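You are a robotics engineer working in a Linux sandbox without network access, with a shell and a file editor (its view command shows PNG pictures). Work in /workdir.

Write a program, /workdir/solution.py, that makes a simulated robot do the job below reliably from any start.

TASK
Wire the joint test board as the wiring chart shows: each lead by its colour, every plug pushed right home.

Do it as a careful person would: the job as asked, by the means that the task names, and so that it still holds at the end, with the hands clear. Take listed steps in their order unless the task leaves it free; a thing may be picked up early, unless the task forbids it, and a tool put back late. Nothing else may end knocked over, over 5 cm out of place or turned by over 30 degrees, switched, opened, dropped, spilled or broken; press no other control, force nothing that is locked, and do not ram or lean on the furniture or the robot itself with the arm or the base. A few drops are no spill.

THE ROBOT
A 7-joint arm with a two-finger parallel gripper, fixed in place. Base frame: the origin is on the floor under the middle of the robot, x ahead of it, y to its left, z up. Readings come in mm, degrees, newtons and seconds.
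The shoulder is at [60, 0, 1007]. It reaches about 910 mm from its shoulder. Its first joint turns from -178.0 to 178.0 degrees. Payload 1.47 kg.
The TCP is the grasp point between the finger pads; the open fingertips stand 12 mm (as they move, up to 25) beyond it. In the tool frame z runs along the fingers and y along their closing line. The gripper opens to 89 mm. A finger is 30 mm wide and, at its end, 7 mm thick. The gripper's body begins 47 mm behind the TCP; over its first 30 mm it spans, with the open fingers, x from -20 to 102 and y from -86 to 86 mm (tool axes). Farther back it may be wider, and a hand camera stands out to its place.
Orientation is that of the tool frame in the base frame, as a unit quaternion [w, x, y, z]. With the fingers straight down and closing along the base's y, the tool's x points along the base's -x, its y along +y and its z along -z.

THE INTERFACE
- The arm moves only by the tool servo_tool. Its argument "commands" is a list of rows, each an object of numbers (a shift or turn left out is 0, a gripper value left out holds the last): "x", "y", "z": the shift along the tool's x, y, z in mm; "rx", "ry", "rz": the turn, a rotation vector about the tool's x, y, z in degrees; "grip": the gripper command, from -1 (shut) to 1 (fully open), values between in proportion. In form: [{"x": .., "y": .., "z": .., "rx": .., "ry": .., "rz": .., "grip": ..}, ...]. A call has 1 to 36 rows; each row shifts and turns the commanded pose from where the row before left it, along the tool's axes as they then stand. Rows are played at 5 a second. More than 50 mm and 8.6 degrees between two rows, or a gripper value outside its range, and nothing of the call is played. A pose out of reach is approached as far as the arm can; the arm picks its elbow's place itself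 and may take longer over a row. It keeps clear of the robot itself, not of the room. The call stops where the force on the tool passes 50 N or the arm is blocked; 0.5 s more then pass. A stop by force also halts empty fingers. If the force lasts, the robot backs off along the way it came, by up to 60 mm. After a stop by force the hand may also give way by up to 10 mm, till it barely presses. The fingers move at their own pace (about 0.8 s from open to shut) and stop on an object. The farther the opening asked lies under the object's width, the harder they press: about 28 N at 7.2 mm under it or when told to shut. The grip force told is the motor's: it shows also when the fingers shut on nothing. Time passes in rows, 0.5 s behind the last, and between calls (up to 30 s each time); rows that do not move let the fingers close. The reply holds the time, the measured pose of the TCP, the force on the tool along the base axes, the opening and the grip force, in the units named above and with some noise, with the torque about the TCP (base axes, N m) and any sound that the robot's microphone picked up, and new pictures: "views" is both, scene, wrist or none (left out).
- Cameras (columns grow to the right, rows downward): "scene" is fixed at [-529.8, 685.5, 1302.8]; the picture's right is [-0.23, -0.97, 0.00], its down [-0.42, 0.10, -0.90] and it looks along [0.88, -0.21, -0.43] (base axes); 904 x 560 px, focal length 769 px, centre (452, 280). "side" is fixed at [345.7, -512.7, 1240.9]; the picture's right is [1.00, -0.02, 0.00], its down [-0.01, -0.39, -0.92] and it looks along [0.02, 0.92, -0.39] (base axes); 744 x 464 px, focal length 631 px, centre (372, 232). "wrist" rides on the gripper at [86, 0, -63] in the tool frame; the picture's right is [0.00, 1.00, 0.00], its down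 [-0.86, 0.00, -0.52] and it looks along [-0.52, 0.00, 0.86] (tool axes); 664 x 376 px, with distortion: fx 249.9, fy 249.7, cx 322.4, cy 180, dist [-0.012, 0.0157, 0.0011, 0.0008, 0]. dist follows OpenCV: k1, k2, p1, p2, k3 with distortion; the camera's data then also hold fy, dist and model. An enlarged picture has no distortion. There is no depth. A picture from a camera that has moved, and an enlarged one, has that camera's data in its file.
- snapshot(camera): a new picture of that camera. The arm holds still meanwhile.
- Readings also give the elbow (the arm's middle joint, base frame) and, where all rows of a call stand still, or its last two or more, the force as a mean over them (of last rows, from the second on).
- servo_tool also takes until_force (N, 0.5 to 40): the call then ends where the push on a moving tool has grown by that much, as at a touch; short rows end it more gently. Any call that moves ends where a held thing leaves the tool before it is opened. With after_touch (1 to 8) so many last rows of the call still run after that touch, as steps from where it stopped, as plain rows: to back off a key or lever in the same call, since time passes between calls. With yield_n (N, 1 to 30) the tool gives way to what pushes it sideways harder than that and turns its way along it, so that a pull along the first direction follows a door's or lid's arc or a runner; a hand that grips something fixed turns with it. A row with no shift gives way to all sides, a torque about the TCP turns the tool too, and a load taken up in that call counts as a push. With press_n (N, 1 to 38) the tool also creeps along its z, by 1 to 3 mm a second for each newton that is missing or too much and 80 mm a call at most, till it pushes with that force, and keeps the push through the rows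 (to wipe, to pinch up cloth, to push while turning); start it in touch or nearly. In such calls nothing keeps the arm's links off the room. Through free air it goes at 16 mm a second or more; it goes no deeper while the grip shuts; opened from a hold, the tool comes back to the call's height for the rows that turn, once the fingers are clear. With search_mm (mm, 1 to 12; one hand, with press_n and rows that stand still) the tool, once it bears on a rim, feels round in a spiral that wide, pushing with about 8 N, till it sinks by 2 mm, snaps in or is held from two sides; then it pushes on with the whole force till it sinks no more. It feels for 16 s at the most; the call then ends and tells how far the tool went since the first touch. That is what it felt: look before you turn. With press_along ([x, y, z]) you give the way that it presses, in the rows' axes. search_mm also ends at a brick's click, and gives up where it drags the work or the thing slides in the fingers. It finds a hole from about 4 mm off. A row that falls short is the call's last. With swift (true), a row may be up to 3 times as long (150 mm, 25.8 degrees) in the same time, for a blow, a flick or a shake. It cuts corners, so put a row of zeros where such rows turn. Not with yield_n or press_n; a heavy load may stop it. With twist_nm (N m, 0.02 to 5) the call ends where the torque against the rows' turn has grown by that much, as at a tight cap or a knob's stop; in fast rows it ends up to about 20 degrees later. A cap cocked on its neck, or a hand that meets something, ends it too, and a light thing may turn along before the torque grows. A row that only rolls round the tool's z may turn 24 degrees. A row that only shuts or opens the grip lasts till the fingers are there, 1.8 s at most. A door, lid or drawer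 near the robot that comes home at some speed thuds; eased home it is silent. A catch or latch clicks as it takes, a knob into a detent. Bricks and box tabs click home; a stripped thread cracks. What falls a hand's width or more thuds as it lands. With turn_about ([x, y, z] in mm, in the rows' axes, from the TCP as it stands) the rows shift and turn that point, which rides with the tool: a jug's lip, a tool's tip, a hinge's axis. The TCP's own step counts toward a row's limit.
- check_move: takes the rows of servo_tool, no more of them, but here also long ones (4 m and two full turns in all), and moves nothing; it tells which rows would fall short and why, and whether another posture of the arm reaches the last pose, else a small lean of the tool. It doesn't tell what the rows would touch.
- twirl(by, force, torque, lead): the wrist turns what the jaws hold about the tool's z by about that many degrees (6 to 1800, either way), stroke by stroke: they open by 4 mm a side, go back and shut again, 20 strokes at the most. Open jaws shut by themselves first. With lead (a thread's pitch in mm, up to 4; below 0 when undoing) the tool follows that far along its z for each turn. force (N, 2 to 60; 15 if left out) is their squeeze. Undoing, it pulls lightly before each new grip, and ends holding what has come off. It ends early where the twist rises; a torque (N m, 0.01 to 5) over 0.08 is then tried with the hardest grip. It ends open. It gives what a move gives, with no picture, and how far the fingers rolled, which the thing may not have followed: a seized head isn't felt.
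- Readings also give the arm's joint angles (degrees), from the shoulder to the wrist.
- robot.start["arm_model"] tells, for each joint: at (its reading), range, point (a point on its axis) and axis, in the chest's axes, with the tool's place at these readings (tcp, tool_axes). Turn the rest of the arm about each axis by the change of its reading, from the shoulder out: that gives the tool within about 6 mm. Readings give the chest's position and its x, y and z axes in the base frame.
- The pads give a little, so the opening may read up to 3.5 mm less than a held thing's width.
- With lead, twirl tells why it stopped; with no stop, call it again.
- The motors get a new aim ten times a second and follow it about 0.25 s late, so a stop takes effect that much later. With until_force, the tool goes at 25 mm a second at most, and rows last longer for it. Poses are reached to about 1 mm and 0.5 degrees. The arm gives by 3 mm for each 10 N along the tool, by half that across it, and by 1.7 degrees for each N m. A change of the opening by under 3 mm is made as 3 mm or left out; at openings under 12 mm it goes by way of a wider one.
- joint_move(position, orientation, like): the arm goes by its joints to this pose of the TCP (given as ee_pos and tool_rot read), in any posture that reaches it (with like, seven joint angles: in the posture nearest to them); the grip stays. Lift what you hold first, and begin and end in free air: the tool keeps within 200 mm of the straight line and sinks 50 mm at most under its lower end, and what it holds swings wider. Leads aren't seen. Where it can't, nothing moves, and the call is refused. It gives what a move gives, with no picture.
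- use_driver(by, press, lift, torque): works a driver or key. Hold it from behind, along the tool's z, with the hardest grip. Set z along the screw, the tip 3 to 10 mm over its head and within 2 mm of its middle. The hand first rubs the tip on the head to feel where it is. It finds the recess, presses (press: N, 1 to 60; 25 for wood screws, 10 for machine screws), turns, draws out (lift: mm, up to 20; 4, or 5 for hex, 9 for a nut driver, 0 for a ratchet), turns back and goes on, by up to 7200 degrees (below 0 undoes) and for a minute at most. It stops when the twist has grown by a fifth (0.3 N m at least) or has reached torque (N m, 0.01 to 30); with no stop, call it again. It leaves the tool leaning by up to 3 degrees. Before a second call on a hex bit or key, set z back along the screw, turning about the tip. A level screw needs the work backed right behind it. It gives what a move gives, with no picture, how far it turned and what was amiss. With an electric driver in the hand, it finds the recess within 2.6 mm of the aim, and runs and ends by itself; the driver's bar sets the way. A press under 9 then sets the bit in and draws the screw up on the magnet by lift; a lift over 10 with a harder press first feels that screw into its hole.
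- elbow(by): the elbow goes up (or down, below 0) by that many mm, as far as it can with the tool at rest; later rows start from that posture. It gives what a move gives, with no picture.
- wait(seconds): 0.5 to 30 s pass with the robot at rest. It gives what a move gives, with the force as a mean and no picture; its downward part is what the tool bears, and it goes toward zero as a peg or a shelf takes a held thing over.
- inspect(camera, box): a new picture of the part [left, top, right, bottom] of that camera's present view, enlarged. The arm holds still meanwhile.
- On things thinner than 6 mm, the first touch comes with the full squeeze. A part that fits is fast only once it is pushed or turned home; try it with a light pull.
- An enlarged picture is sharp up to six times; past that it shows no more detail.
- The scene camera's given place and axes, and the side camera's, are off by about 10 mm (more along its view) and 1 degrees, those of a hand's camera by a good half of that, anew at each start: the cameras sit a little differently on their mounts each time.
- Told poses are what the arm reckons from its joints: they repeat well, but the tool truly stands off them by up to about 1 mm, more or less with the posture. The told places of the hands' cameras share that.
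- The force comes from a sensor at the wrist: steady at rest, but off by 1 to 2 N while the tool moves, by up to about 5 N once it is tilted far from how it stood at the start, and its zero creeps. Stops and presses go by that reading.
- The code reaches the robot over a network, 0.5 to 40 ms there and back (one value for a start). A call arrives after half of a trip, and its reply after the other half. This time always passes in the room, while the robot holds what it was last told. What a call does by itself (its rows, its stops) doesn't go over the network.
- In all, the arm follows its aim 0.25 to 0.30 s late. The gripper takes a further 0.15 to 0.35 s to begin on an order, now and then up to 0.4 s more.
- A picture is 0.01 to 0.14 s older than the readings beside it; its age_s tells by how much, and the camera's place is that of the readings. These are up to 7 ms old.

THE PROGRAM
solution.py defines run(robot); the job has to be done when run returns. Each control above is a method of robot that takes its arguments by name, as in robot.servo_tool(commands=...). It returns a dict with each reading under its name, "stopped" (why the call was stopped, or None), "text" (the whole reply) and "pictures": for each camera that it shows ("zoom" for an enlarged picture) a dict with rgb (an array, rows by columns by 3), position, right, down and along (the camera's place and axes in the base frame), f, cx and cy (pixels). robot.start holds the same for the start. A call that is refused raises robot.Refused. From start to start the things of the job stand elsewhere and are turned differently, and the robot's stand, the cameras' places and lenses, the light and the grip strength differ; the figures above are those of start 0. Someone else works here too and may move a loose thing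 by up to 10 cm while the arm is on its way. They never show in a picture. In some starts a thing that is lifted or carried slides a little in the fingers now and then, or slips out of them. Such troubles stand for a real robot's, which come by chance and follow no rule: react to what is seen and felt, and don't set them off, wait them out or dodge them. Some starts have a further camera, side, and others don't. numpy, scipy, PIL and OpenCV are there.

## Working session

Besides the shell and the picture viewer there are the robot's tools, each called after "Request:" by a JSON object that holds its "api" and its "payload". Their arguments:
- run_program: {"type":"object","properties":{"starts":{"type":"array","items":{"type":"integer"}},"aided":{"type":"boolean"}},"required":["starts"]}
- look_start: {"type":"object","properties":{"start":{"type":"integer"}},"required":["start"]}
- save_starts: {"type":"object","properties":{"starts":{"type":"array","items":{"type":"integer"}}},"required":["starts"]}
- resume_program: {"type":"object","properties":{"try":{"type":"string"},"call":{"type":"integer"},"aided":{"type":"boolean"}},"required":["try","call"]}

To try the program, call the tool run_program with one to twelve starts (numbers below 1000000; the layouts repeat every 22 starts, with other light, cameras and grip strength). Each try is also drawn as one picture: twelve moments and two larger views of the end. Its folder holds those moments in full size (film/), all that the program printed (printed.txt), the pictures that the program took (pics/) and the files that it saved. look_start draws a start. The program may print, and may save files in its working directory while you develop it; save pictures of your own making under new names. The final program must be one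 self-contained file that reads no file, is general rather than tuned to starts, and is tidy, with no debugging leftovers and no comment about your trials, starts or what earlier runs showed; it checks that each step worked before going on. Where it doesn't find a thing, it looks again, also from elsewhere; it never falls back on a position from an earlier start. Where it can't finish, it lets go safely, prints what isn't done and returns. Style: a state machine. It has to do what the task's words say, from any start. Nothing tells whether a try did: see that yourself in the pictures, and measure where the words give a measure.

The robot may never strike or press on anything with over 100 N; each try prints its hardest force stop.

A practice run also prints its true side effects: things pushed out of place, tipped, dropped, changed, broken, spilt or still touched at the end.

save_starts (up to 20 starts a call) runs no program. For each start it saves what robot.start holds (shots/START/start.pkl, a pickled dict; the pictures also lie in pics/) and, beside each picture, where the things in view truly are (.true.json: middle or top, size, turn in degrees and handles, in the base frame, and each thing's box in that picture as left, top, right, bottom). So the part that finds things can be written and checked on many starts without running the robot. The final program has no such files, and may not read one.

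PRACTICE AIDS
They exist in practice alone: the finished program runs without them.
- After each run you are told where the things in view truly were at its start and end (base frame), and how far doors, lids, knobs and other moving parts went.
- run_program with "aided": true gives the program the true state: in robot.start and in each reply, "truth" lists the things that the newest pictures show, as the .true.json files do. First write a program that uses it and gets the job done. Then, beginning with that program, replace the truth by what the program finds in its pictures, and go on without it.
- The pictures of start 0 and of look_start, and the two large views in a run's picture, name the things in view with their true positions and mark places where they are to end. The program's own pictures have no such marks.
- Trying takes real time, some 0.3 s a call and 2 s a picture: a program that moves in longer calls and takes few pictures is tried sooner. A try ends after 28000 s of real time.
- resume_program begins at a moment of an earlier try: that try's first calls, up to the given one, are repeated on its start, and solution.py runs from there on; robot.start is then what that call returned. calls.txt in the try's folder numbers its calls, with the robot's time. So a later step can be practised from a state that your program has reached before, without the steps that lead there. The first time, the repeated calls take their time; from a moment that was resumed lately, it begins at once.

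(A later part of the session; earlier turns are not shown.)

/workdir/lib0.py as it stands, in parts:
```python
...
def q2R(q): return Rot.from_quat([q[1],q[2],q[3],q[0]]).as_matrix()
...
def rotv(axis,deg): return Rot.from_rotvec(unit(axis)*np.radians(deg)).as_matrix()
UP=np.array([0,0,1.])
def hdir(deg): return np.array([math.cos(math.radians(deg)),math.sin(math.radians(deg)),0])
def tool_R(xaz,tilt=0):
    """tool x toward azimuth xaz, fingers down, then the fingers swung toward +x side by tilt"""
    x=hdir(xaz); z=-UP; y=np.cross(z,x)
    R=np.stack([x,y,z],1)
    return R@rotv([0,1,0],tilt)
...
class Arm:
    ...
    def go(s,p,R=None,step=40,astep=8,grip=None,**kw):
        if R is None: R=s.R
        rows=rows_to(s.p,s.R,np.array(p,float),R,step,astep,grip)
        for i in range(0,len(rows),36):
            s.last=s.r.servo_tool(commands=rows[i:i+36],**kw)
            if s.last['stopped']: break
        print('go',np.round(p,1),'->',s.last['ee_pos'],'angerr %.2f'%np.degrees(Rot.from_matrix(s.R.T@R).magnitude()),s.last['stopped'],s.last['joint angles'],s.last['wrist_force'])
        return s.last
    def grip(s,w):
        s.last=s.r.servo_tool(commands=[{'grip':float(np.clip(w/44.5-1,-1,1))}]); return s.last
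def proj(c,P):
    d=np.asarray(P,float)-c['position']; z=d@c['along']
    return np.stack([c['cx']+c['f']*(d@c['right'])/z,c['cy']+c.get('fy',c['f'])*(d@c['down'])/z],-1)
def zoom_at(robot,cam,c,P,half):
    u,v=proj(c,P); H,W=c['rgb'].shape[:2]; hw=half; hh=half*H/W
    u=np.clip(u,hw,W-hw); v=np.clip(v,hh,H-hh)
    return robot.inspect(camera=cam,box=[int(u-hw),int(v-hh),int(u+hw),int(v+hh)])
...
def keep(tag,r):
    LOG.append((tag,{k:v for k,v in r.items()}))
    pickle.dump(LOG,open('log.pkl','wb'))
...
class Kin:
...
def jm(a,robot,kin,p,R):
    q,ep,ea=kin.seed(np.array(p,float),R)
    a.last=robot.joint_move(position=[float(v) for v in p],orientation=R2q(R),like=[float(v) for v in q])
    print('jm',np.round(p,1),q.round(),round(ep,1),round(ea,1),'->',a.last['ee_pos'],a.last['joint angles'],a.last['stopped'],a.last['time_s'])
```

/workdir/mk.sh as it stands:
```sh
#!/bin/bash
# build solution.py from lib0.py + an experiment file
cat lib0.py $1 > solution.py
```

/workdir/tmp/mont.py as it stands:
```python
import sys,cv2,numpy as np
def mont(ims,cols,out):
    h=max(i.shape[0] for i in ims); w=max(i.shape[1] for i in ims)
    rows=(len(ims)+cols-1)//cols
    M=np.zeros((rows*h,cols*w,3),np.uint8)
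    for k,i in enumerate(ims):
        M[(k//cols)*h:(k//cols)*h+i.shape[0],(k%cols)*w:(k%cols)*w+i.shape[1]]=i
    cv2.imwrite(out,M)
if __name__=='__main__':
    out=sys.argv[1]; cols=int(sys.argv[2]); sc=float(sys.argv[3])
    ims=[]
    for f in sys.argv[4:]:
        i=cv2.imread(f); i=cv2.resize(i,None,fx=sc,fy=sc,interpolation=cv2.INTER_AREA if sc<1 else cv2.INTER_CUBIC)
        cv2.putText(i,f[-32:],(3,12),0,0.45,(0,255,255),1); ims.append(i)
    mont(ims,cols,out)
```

View /workdir/tmp/m1.png

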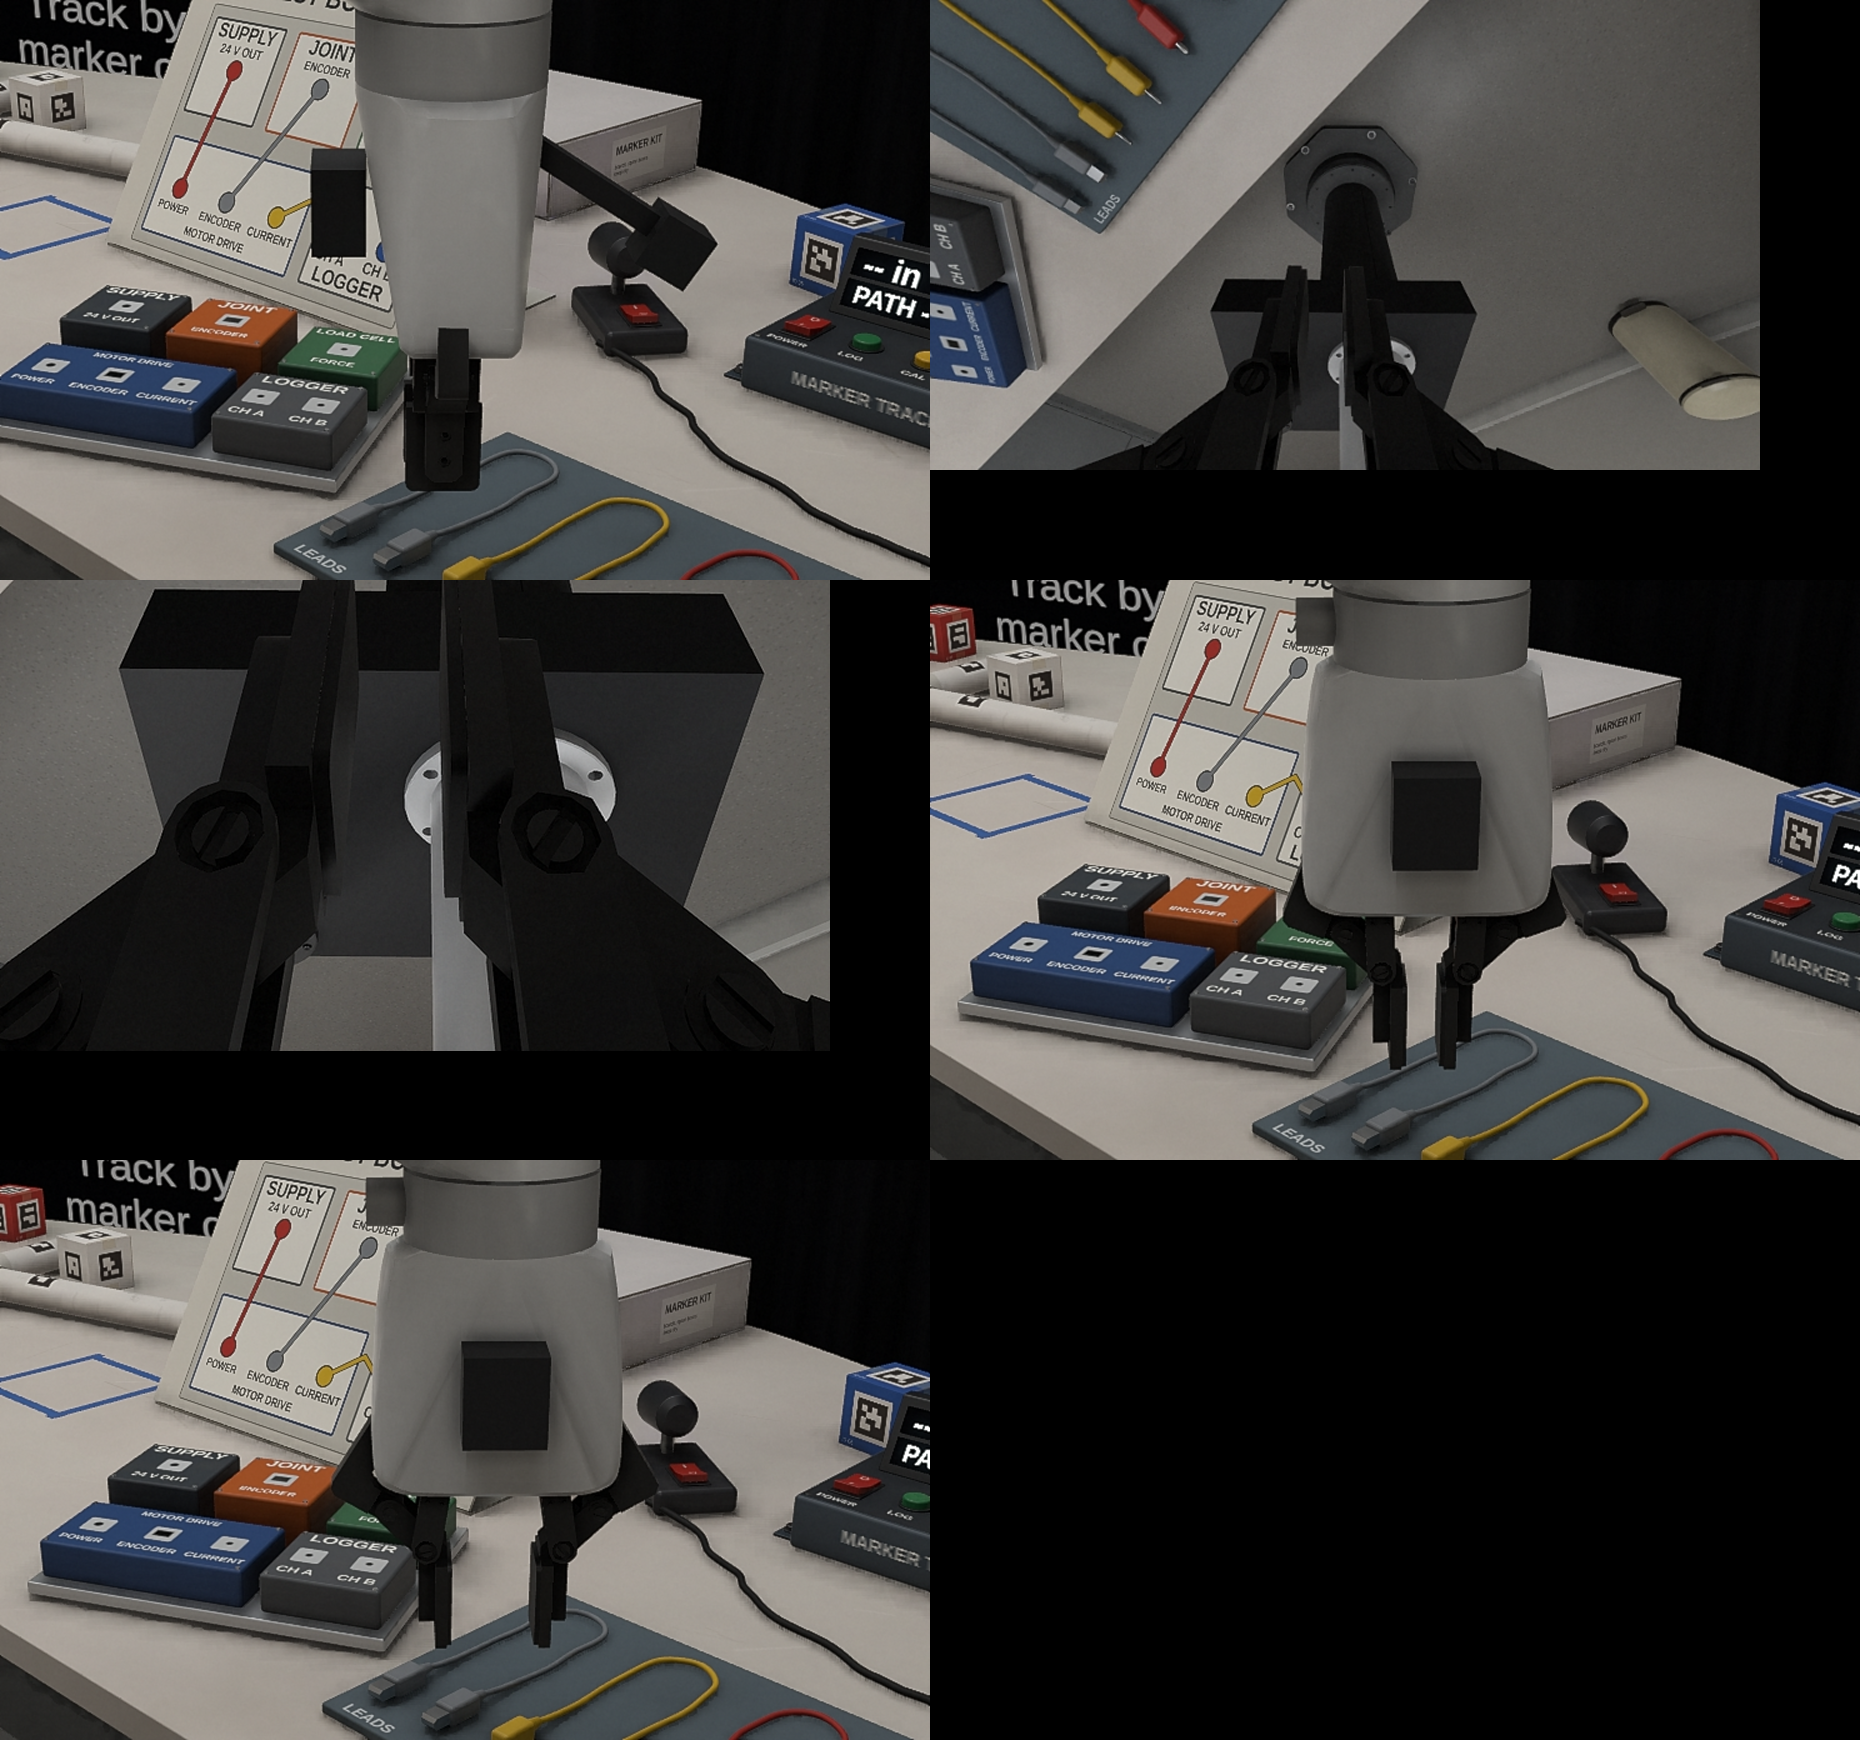

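View /workdir/tmp/m2.png

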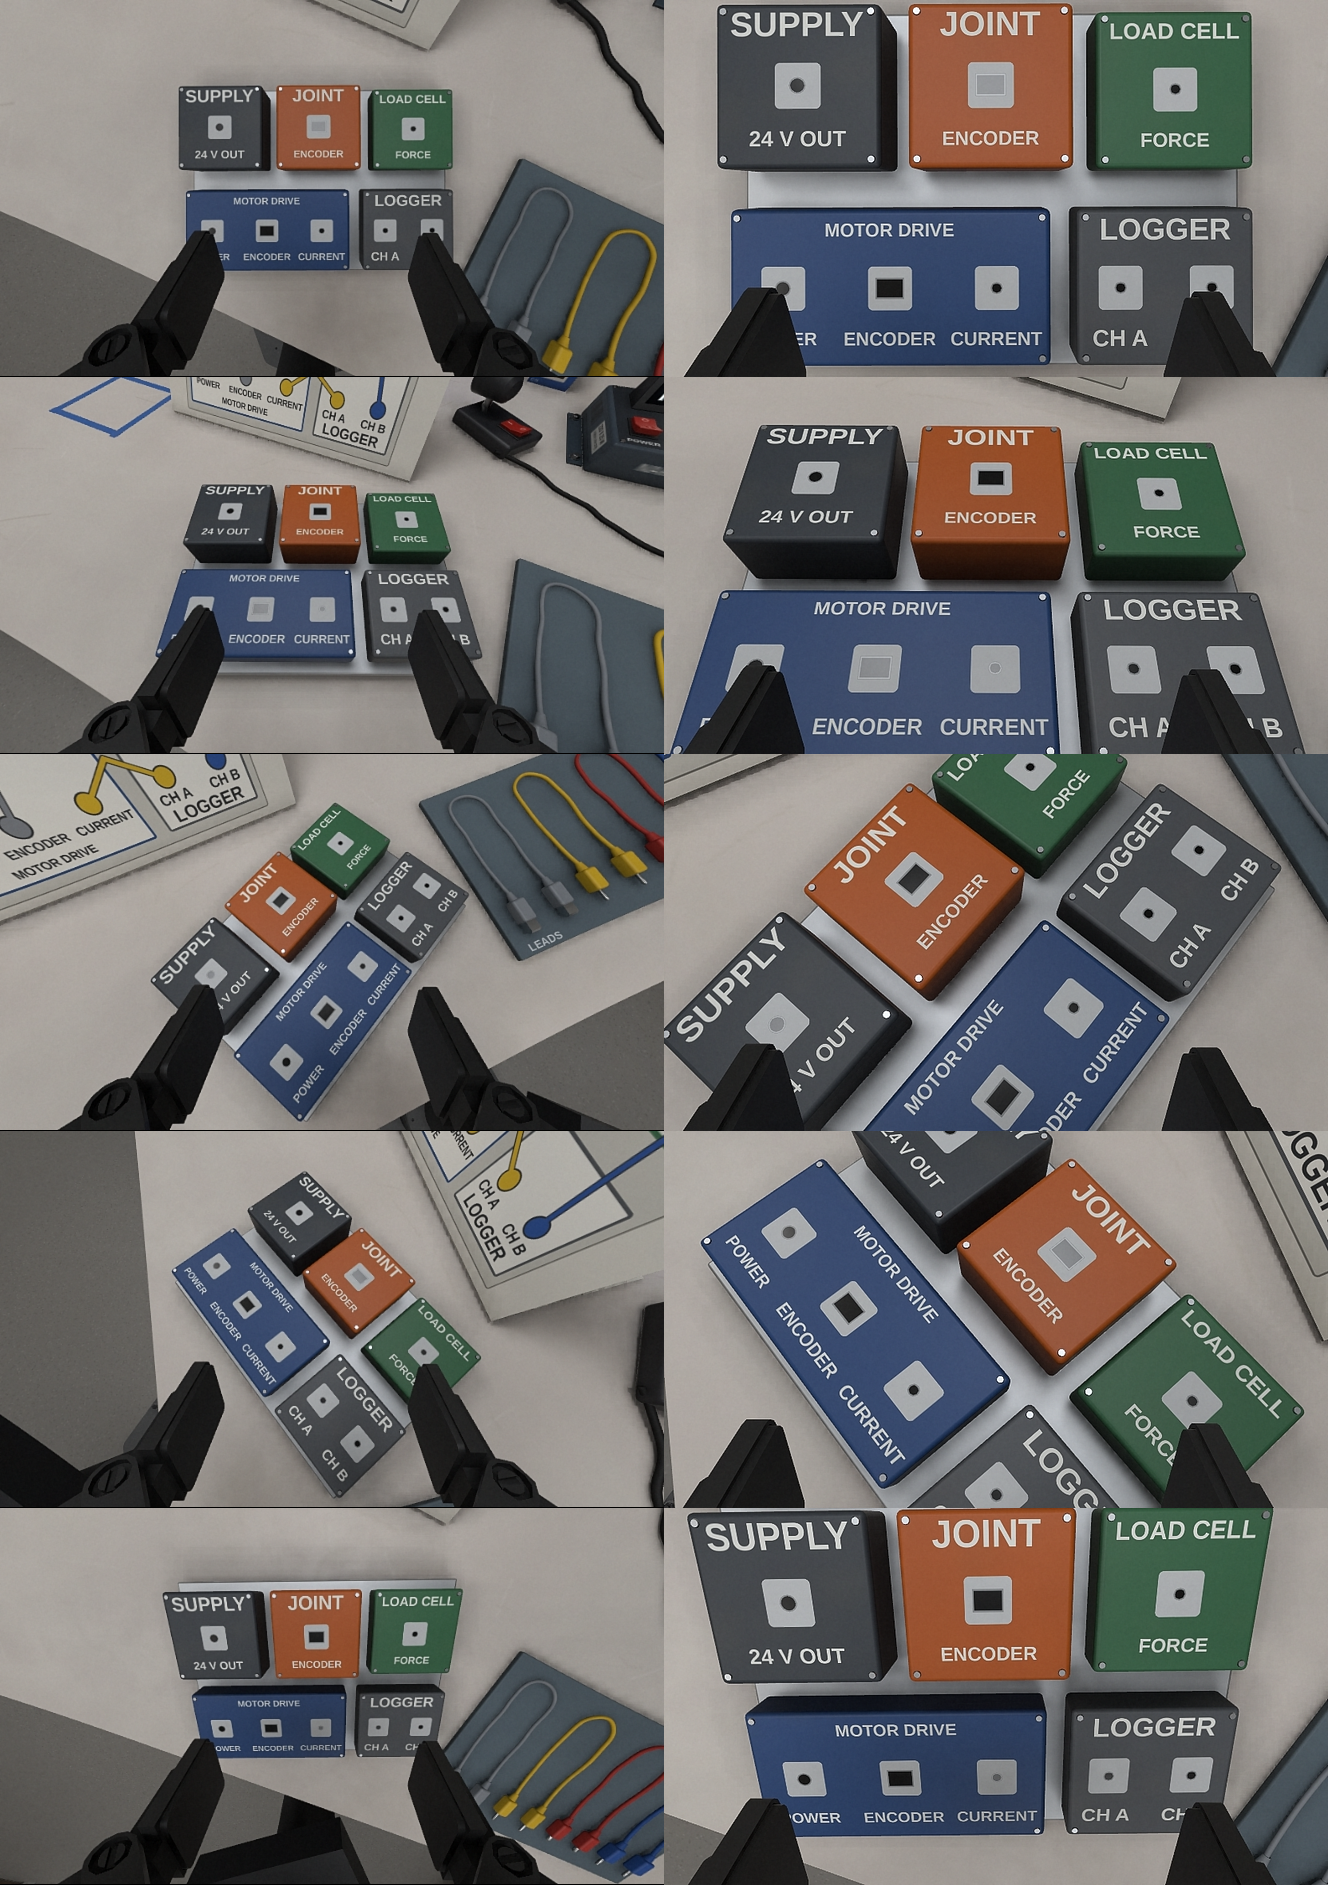

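```bash
cd /workdir; cat > tmp/ba0.py <<'E'
import sys; sys.path.insert(0,'/workdir'); sys.path.insert(0,'/workdir/tmp')
from lib0 import *
from mont import mont
from scipy.optimize import least_squares
from scipy import ndimage as ndi
L=pickle.load(open('/workdir/runs/005_start0/log.pkl','rb'))
S=np.array([[-90,48,805],[0,48,805],[90,48,795],[-105,-48,795],[-52,-48,795],[0,-48,795],[65,-48,795],[112,-48,795]],float)
Rb=rotv(UP,-19); W=(S*[1,1,1])@Rb.T+[232,514,0]
obs=[]
for t,r in L[5:]:
    c=list(r['pictures'].values())[0]; g=c['rgb'].min(2).astype(np.float32)
    Rt=q2R(r['tool_rot']) if 'tool_rot' in r else None
    if Rt is None: Rt=lastR; pt=lastp
    else: pt=np.array(r['ee_pos']); lastR,lastp=Rt,pt
    Rc=np.stack([c['right'],c['down'],c['along']],1)
    print(t,list(r.keys())[:4],(Rt.T@(c['position']-pt)).round(2),Rot.from_matrix(Rt.T@Rc).as_euler('zyx',degrees=True).round(2),c['f'],c['cx'],c['cy'])
    if t!='bz': continue
    big=cv2.resize(g,None,fx=3,fy=3,interpolation=cv2.INTER_CUBIC)
    m=ndi.binary_fill_holes(big>120); m=cv2.morphologyEx(m.astype(np.uint8),cv2.MORPH_OPEN,np.ones((25,25),np.uint8))
    n,lab,st,cen=cv2.connectedComponentsWithStats(m)
    uv=proj(c,W)
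    for k in range(8):
        d=np.linalg.norm((cen-1)/3-uv[k],axis=1); j=d.argmin()
        cs=max(cv2.findContours((lab==j).astype(np.uint8),0,1)[0],key=len); rr=cv2.minAreaRect(cs)
        if d[j]<30 and st[j,4]/(rr[1][0]*rr[1][1])>0.9 and 0.75<rr[1][0]/rr[1][1]<1.33 and st[j,0]>0 and st[j,1]>0:
            dist=(W[k]-c['position'])@c['along']
            obs.append((k,c,(cen[j]-1)/3,Rt)); print('   ',k,((cen[j]-1)/3).round(1),np.array(rr[1])/3*dist/c['f'])
def res(x):
    out=[]
    for k,c,uv,Rt in obs:
        Rc=np.stack([c['right'],c['down'],c['along']],1)@Rot.from_rotvec(x[3:6]).as_matrix()
        d=(x[6:].reshape(8,3)[k]-c['position']-Rt@x[:3])@Rc
        out+= [c['cx']+c['f']*d[0]/d[2]-uv[0],c['cy']+c['f']*d[1]/d[2]-uv[1]]
    return np.r_[out,x[:3]/10,x[3:6]/0.02]
r=least_squares(res,np.r_[np.zeros(6),W.ravel()],loss='soft_l1')
print(r.x[:3],np.degrees(r.x[3:6])); print(r.fun.round(1))
print(((r.x[6:].reshape(8,3)-[232,514,0])@Rb).round(1))
E
python3 tmp/ba0.py
```

```text
Traceback (most recent call last):
  File "/workdir/tmp/ba0.py", line 13, in <module>
    if Rt is None: Rt=lastR; pt=lastp
                      ^^^^^
NameError: name 'lastR' is not defined. Did you mean: 'list'?
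```

```bash
cd /workdir; python3 - <<'E'
import re
s=open('tmp/ba0.py').read()
s=s.replace("""    Rt=q2R(r['tool_rot']) if 'tool_rot' in r else None
    if Rt is None: Rt=lastR; pt=lastp
    else: pt=np.array(r['ee_pos']); lastR,lastp=Rt,pt
    Rc=np.stack([c['right'],c['down'],c['along']],1)
    print(t,list(r.keys())[:4],(Rt.T@(c['position']-pt)).round(2),Rot.from_matrix(Rt.T@Rc).as_euler('zyx',degrees=True).round(2),c['f'],c['cx'],c['cy'])
""","""    Rt=np.stack([c['right'],c['down'],c['along']],1); print(t,list(r.keys()),c['f'],c['cx'],c['cy'])
""")
open('tmp/ba0.py','w').write(s)
E
python3 tmp/ba0.py
```

```text
b ['stopped', 'text', 'taken', 'pictures'] 249.9 322.4 180.0
bz ['stopped', 'text', '1.95 times; it has an f, cx and cy of its own', 'pictures'] 486.9 333.3 188.7
    0 [133.3  85.3] [21.5989998  21.28597074]
    1 [326.4  84.5] [21.43206174 21.43206174]
    2 [510.7  89. ] [21.2170767 21.2170767]
    4 [225.6 287.9] [21.23090728 21.23090728]
    5 [332.4 287.5] [21.3884556  21.22518491]
    6 [456.1 287.3] [21.38125888 21.38125888]
b ['stopped', 'text', 'taken', 'pictures'] 249.9 322.4 180.0
bz ['stopped', 'text', '1.94 times; it has an f, cx and cy of its own', 'pictures'] 485.9 331.3 189.7
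    1 [326.6 101.4] [16.53571077 21.35862718]
    4 [211.  291.2] [20.64689149 22.68250051]
    5 [330.8 291.8] [21.42017633 20.69159875]
    6 [469.2 292.3] [20.89360193 22.93912939]
b ['stopped', 'text', 'taken', 'pictures'] 249.9 322.4 180.0
bz ['stopped', 'text', '1.95 times; it has an f, cx and cy of its own', 'pictures'] 486.9 331.3 190.7
    0 [113.5 268.7] [20.64175933 22.91471072]
    1 [249.7 125. ] [20.68288819 21.91429709]
    4 [338.4 342.8] [22.32918921 21.95513796]
    5 [409.3 253.7] [21.91936891 21.01320535]
    6 [484.  159.7] [22.21011584 20.18518088]
    7 [534.5  96.2] [22.56622806 19.45364533]
b ['stopped', 'text', 'taken', 'pictures'] 249.9 322.4 180.0
bz ['stopped', 'text', '1.94 times; it has an f, cx and cy of its own', 'pictures'] 485.9 331.3 189.7
    1 [402.4 122.9] [21.97978509 20.55470909]
    2 [527.5 269. ] [22.70671679 20.35166927]
b ['stopped', 'text', 'taken', 'pictures'] 249.9 322.4 180.0
bz ['stopped', 'text', '1.94 times; it has an f, cx and cy of its own', 'pictures'] 485.9 335.3 191.7
    0 [124.3  94.4] [21.74449405 23.56920683]
    1 [323.7  91.7] [21.96385634 21.6609066 ]
    2 [515.2  85.3] [21.70916502 22.65304176]
    3 [140.2 270.6] [18.53649331 22.53456049]
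    4 [236.3 269.6] [18.68276879 21.76633257]
    5 [332.5 268.5] [18.46693452 21.00161181]
    6 [444.3 267.3] [18.78512676 21.67514626]
    7 [526.7 266.4] [18.93370138 22.54012069]
[ 2.20832767 -0.05308874 -2.60698426] [-0.17595596  0.16094991 -0.31789959]
[ 0.2 -0.5  0.1  0.1 -0.3  0.  -0.1 -0.2 -0.1 -0.1 -0.3 -0.2 -0.2  0.6
 -0.4  0.2 -0.2  0.2 -0.   0.2 -0.5  0.6 -0.2 -0.1  0.  -0.4  0.  -0.3
  0.2 -0.3  0.3 -0.2  0.2 -0.7  0.3  0.1  0.8  0.4  0.5  0.1  0.   0.1
 -0.   0.   0.2  0.1  0.2  0.1 -0.   0.1 -0.3 -0.2  0.2 -0.  -0.3 -0.2
  0.1 -0.3]
[[-9.150e+01  5.000e+01  8.058e+02]
 [-3.000e-01  4.910e+01  8.048e+02]
 [ 9.130e+01  4.820e+01  7.930e+02]
 [-1.099e+02 -5.400e+01  7.839e+02]
 [-5.200e+01 -4.900e+01  7.940e+02]
 [ 1.100e+00 -4.950e+01  7.939e+02]
 [ 6.260e+01 -5.020e+01  7.940e+02]
 [ 1.081e+02 -5.070e+01  7.935e+02]]
```

```bash
cd /workdir; cat >> lib0.py <<'E'
SOCK=dict(sup=(-91,49,805),joint=(0,49,805),force=(91,49,793),pow=(-105,-50,794),enc=(-52,-50,794),cur=(1,-50,794),cha=(63,-50,794),chb=(108,-50,794))
def sock0(n): return rotv(UP,-19)@np.array(SOCK[n],float)+[232,514,0]
def azof(v): return math.degrees(math.atan2(v[1],v[0]))
def shot(robot,tag,P,half=150,cams=('side','scene')):
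    for c in cams: keep(tag+c,zoom_at(robot,c,robot.start['pictures'][c],P,half))
E
cat > e3.py <<'E'
def run(robot):
    a=Arm(robot); kin=Kin(robot.start)
    th=20
    C=np.array([343,316,765.]); ax=-hdir(44); F=C+ax*11
    R=tool_R(44,-th); c,s=math.cos(math.radians(th)),math.sin(math.radians(th))
    p=F-ax*(3+15*c+25*s); p[2]=758+1+25*c+15*s
    jm(a,robot,kin,p+[0,0,150],R); a.grip(34)
    a.go(p+[0,0,10],R); keep('pre',robot.snapshot(camera='wrist'))
    a.go(p-[0,0,5],R,step=2,until_force=4); print(a.last['text'])
    a.go(p,R); a.grip(0); print(a.last['text'])
    shot(robot,'grasp',F,70)
    a.go(p+[0,0,120],R,step=20); shot(robot,'l120',F+[30,30,70],130); keep('l',robot.snapshot(camera='wrist'))
    a.go(p+[0,0,250],R,step=20); shot(robot,'l250',F+[30,30,130],200)
    a.go(p+[0,0,380],tool_R(44,70),step=20); shot(robot,'l380',F+[30,30,190],300);keep('l',robot.snapshot(camera='wrist'))
    print(a.last['text'])
    a.last=robot.wait(seconds=3); shot(robot,'l380',F+[30,30,190],300)
    print([t for t in a.last['truth'] if 'grey' in t['name']])
E
cat > tmp/show.py <<'E'
import pickle,cv2,sys,glob,numpy as np
sys.path.insert(0,'/workdir/tmp'); from mont import mont
run=sys.argv[1]
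run=sorted(glob.glob('/workdir/runs/%s*'%run))[-1] if run!='last' else sorted(glob.glob('/workdir/runs/*'))[-1]
L=pickle.load(open(run+'/log.pkl','rb'))
sel=eval(sys.argv[2]) if len(sys.argv)>2 and sys.argv[2]!='all' else range(len(L))
cols=int(sys.argv[3]) if len(sys.argv)>3 else 3
W=int(sys.argv[4]) if len(sys.argv)>4 else 600
ims=[]
for i in sel:
    t,r=L[i]
    for c,p in r['pictures'].items():
        im=p['rgb'][...,::-1]; im=cv2.resize(im,(W,int(W*im.shape[0]/im.shape[1])),interpolation=cv2.INTER_AREA).copy()
        cv2.putText(im,'%d %s'%(i,t),(3,14),0,0.5,(0,255,255),1); ims.append(im)
mont(ims,cols,'/workdir/tmp/m1.png'); print(run,len(L))
E
./mk.sh e3.py
```

```text
(no output)
```

Request:
{"api": "run_program", "payload": {"starts": [0], "aided": true}}

```text
start 0: the program ran to its end; ended at 22 s after 23 calls; force stops 0; side effects: jb grey lead a is still touched; picture: runs/006_start0/film.png
truly, at the start (base frame, mm): red lead middle [560.0, 231.0, 761.0]; red plug middle [474.0, 182.0, 765.0], turned -46.0 degrees; red plug middle [508.0, 147.0, 765.0], turned -46.0 degrees; grey lead middle [430.0, 367.0, 761.0]; grey plug middle [343.0, 316.0, 765.0], turned -46.0 degrees; grey plug middle [376.0, 282.0, 765.0], turned -46.0 degrees; yellow lead middle [495.0, 299.0, 761.0]; yellow plug middle [408.0, 248.0, 765.0], turned -46.0 degrees; yellow plug middle [441.0, 214.0, 765.0], turned -46.0 degrees; blue lead middle [625.0, 164.0, 761.0]; blue plug middle [538.0, 113.0, 765.0], turned -46.0 degrees; blue plug middle [571.0, 78.0, 765.0], turned -46.0 degrees; kitting board middle [505.0, 244.0, 754.0], turned -46.0 degrees
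truly, at the end (base frame, mm): red lead middle [560.0, 231.0, 761.0]; red plug middle [474.0, 182.0, 765.0], turned -46.0 degrees; red plug middle [508.0, 147.0, 765.0], turned -46.0 degrees; grey lead middle [401.0, 378.0, 1078.0]; grey plug middle [369.0, 341.0, 1153.0], turned -46.0 degrees; grey plug middle [422.0, 375.0, 908.0], turned 108.0 degrees; yellow lead middle [495.0, 299.0, 761.0]; yellow plug middle [408.0, 248.0, 765.0], turned -46.0 degrees; yellow plug middle [441.0, 214.0, 765.0], turned -46.0 degrees; blue lead middle [625.0, 164.0, 761.0]; blue plug middle [538.0, 113.0, 765.0], turned -46.0 degrees; blue plug middle [571.0, 78.0, 765.0], turned -46.0 degrees; kitting board middle [505.0, 244.0, 754.0], turned -46.0 degrees
truly, parts that move: test lamp switch turns from -7 (shut) to 7 (open) degrees: 7 at the start, 7 to 7 on the way, 7 at the end
 far along as the tool got [46.5, 24.3, 1.1, 114.8, 0.9, 60.8, 2.9] [-0.4, -0.7, 0.6]
time_s: 9.1
ee_pos: [353.3, 326.0, 786.5]
tool_rot: [0.065, 0.913, 0.369, -0.16]
wrist_force: [-0.4, -0.7, 0.6]
wrist_torque: [0.07, -0.02, 0.0]
width: 34.0
grip_force: 0.1
joint angles: [46.5, 24.3, 1.1, 114.8, 0.9, 60.8, 2.9]
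elbow: [174.8, 123.0, 1252.9]
joints allow a turn about the tool's z of: [210.0, -220.0]
chest position: [0.1, 0.1, 1007.1]
chest axes: [[1.0, 0.0, 0.0], [0.0, 1.0, 0.0], [0.0, 0.0, 1.0]]
stopped in row 8: the force on the tool changed by as much as was asked; the commanded pose now lies on the row's line, as far along as the tool got
go [353.5 326.2 787.6] -> [353.4, 326.1, 787.3] angerr 0.11 None [46.5, 24.2, 1.1, 114.8, 0.9, 60.9, 2.9] [-0.1, -0.6, 0.0]
time_s: 11.2
ee_pos: [353.4, 326.0, 787.2]
tool_rot: [0.065, 0.913, 0.369, -0.16]
wrist_force: [0.0, -0.6, 0.1]
mean force: [-0.05, -0.61, 0.06]
wrist_torque: [0.08, -0.01, -0.02]
width: 16.1
grip_force: 27.8
joint angles: [46.5, 24.2, 1.1, 114.8, 0.9, 60.9, 2.9]
elbow: [175.0, 122.0, 1253.1]
joints allow a turn about the tool's z of: [210.0, -220.0]
chest position: [0.1, 0.1, 1007.1]
chest axes: [[1.0, 0.0, 0.0], [0.0, 1.0, 0.0], [0.0, 0.0, 1.0]]
go [353.5 326.2 907.6] -> [354.0, 326.3, 908.4] angerr 0.47 None [45.6, 13.8, 1.9, 107.7, 0.9, 78.8, 3.1] [-0.2, -0.7, -0.2]
go [ 353.5  326.2 1037.6] -> [353.7, 326.4, 1037.1] angerr 0.26 None [44.8, 9.8, 2.7, 91.7, 1.0, 98.7, 3.5] [-0.2, -0.6, -0.4]
go [ 353.5  326.2 1167.6] -> [352.4, 326.0, 1168.4] angerr 0.47 None [39.9, -43.8, 7.1, 158.3, -5.8, -4.8, 10.4] [-0.7, 0.3, -1.0]
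time_s: 18.2
ee_pos: [352.4, 326.0, 1168.4]
tool_rot: [-0.212, 0.758, 0.308, 0.534]
wrist_force: [-0.7, 0.3, -1.0]
wrist_torque: [0.04, -0.13, -0.11]
width: 16.1
grip_force: 27.6
joint angles: [39.9, -43.8, 7.1, 158.3, -5.8, -4.8, 10.4]
elbow: [-71.0, -100.9, 1255.1]
joints allow a turn about the tool's z of: [230.0, -240.0]
chest position: [0.1, 0.1, 1007.1]
chest axes: [[1.0, 0.0, 0.0], [0.0, 1.0, 0.0], [0.0, 0.0, 1.0]]
[{'name': 'grey lead', 'centre': [402.0, 376.0, 1078.0], 'corners': [[402.0, 399.0, 1071.0], [369.0, 342.0, 1176.0], [369.0, 342.0, 1176.0], [424.0, 372.0, 932.0]], 'top_z': 1196.0}, {'name': 'grey plug', 'centre': [369.0, 341.0, 1153.0], 'size': [16.0, 14.0, 50.0], 'yaw': -46.0, 'tilt': 1, 'foot_top_z': [1128.0, 1179.0]}, {'name': 'grey plug', 'centre': [424.0, 372.0, 909.0], 'size': [16.0, 14.0, 50.0], 'yaw': 107.0, 'tilt': 3, 'foot_top_z': [883.0, 934.0]}]
```

```bash
cd /workdir; python3 tmp/show.py last; cat $(ls -d runs/* | tail -1)/printed.txt | grep -v -E "chest|elbow" | cut -c1-250
```

```text
/workdir/runs/006_start0 13
jm [353.5 326.2 937.6] [ 48.  12.  -0. 105.   1.  83.   3.] 0.0 0.0 -> [353.6, 326.6, 938.1] [44.1, 11.8, 3.6, 105.3, 0.6, 82.8, 3.6] None 3.9
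go [353.5 326.2 797.6] -> [353.4, 326.0, 797.1] angerr 0.01 None [46.5, 23.1, 1.0, 114.5, 0.9, 62.4, 2.9] [0.2, -0.5, 0.1]
go [353.5 326.2 782.6] -> [353.3, 326.0, 786.5] angerr 0.11 stopped in row 8: the force on the tool changed by as much as was asked; the commanded pose now lies on the row's line, as far along as the tool got [46.5, 24.3, 1.1, 114.8, 0.9, 60.8, 2.9] 
time_s: 9.1
ee_pos: [353.3, 326.0, 786.5]
tool_rot: [0.065, 0.913, 0.369, -0.16]
wrist_force: [-0.4, -0.7, 0.6]
wrist_torque: [0.07, -0.02, 0.0]
width: 34.0
grip_force: 0.1
joint angles: [46.5, 24.3, 1.1, 114.8, 0.9, 60.8, 2.9]
joints allow a turn about the tool's z of: [210.0, -220.0]
stopped in row 8: the force on the tool changed by as much as was asked; the commanded pose now lies on the row's line, as far along as the tool got
go [353.5 326.2 787.6] -> [353.4, 326.1, 787.3] angerr 0.11 None [46.5, 24.2, 1.1, 114.8, 0.9, 60.9, 2.9] [-0.1, -0.6, 0.0]
time_s: 11.2
ee_pos: [353.4, 326.0, 787.2]
tool_rot: [0.065, 0.913, 0.369, -0.16]
wrist_force: [0.0, -0.6, 0.1]
mean force: [-0.05, -0.61, 0.06]
wrist_torque: [0.08, -0.01, -0.02]
width: 16.1
grip_force: 27.8
joint angles: [46.5, 24.2, 1.1, 114.8, 0.9, 60.9, 2.9]
joints allow a turn about the tool's z of: [210.0, -220.0]
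go [353.5 326.2 907.6] -> [354.0, 326.3, 908.4] angerr 0.47 None [45.6, 13.8, 1.9, 107.7, 0.9, 78.8, 3.1] [-0.2, -0.7, -0.2]
go [ 353.5  326.2 1037.6] -> [353.7, 326.4, 1037.1] angerr 0.26 None [44.8, 9.8, 2.7, 91.7, 1.0, 98.7, 3.5] [-0.2, -0.6, -0.4]
go [ 353.5  326.2 1167.6] -> [352.4, 326.0, 1168.4] angerr 0.47 None [39.9, -43.8, 7.1, 158.3, -5.8, -4.8, 10.4] [-0.7, 0.3, -1.0]
time_s: 18.2
ee_pos: [352.4, 326.0, 1168.4]
tool_rot: [-0.212, 0.758, 0.308, 0.534]
wrist_force: [-0.7, 0.3, -1.0]
wrist_torque: [0.04, -0.13, -0.11]
width: 16.1
grip_force: 27.6
joint angles: [39.9, -43.8, 7.1, 158.3, -5.8, -4.8, 10.4]
joints allow a turn about the tool's z of: [230.0, -240.0]
[{'name': 'grey lead', 'centre': [402.0, 376.0, 1078.0], 'corners': [[402.0, 399.0, 1071.0], [369.0, 342.0, 1176.0], [369.0, 342.0, 1176.0], [424.0, 372.0, 932.0]], 'top_z': 1196.0}, {'name': 'grey plug', 'centre': [369.0, 341.0, 1153.0], 'size': [16
```

View /workdir/tmp/m1.png

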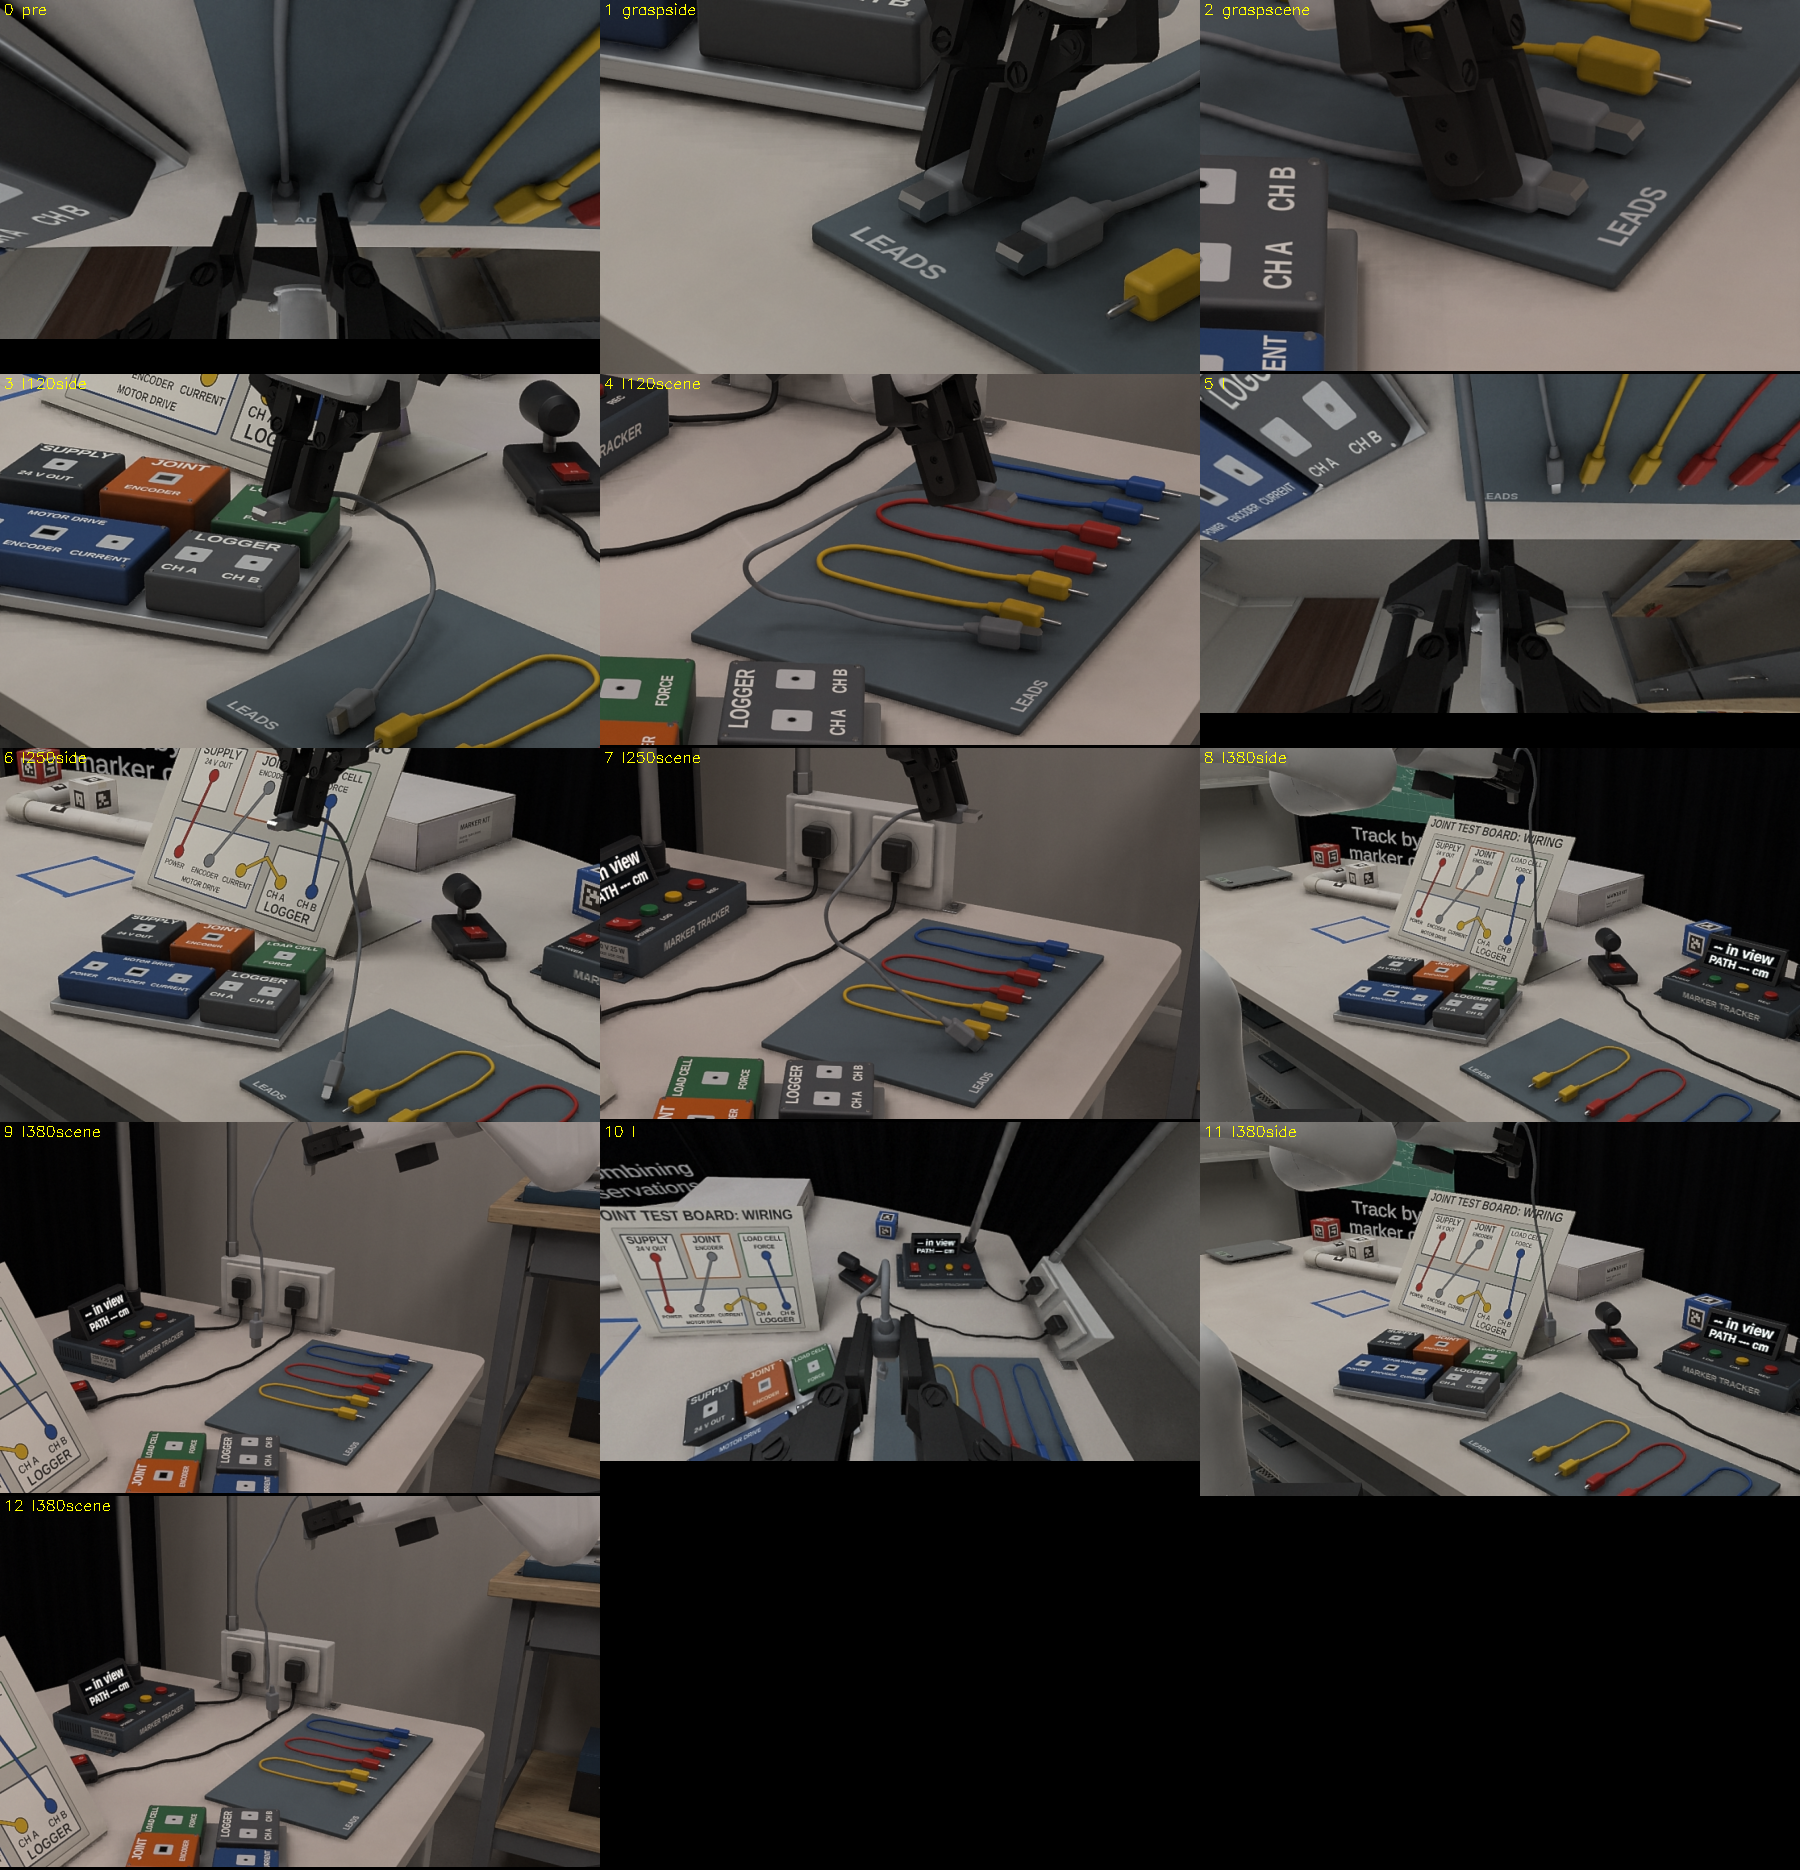

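```bash
cd /workdir; cat > tmp/lay.py <<'E'
import sys; sys.path.insert(0,'/workdir'); sys.path.insert(0,'/workdir/tmp')
from lib0 import *
from mont import mont
def ortho(c,org,yaw,z,x0,x1,y0,y1,s):
    X,Y=np.meshgrid(np.arange(x0,x1,s),np.arange(y1,y0,-s))
    P=np.stack([X,Y,0*X],-1)@rotv(UP,yaw).T+[org[0],org[1],z]
    uv=proj(c,P).astype(np.float32)
    return cv2.remap(c['rgb'],uv[...,0],uv[...,1],cv2.INTER_LINEAR)
ims=[]
for i in range(22):
    s=pickle.load(open(f'/workdir/shots/{i}/start.pkl','rb'))
    im=ortho(s['pictures']['scene'],(0,0),-45,750,-650,450,150,950,2.5)[...,::-1].copy()
    im=np.clip(im*1.3,0,255).astype(np.uint8)
    o=rotv(UP,45)@np.array([60,0,0.]); px=(int((o[0]+650)/2.5),int((950-o[1])/2.5))
    for r in (400,500,600,700): cv2.circle(im,px,int(r/2.5),(0,255,0) if r!=700 else (0,0,255),1)
    cv2.putText(im,str(i),(3,14),0,0.5,(0,255,255),1)
    ims.append(im)
mont(ims,4,'/workdir/tmp/m1.png')
E
python3 tmp/lay.py
```

```text
(no output)
```

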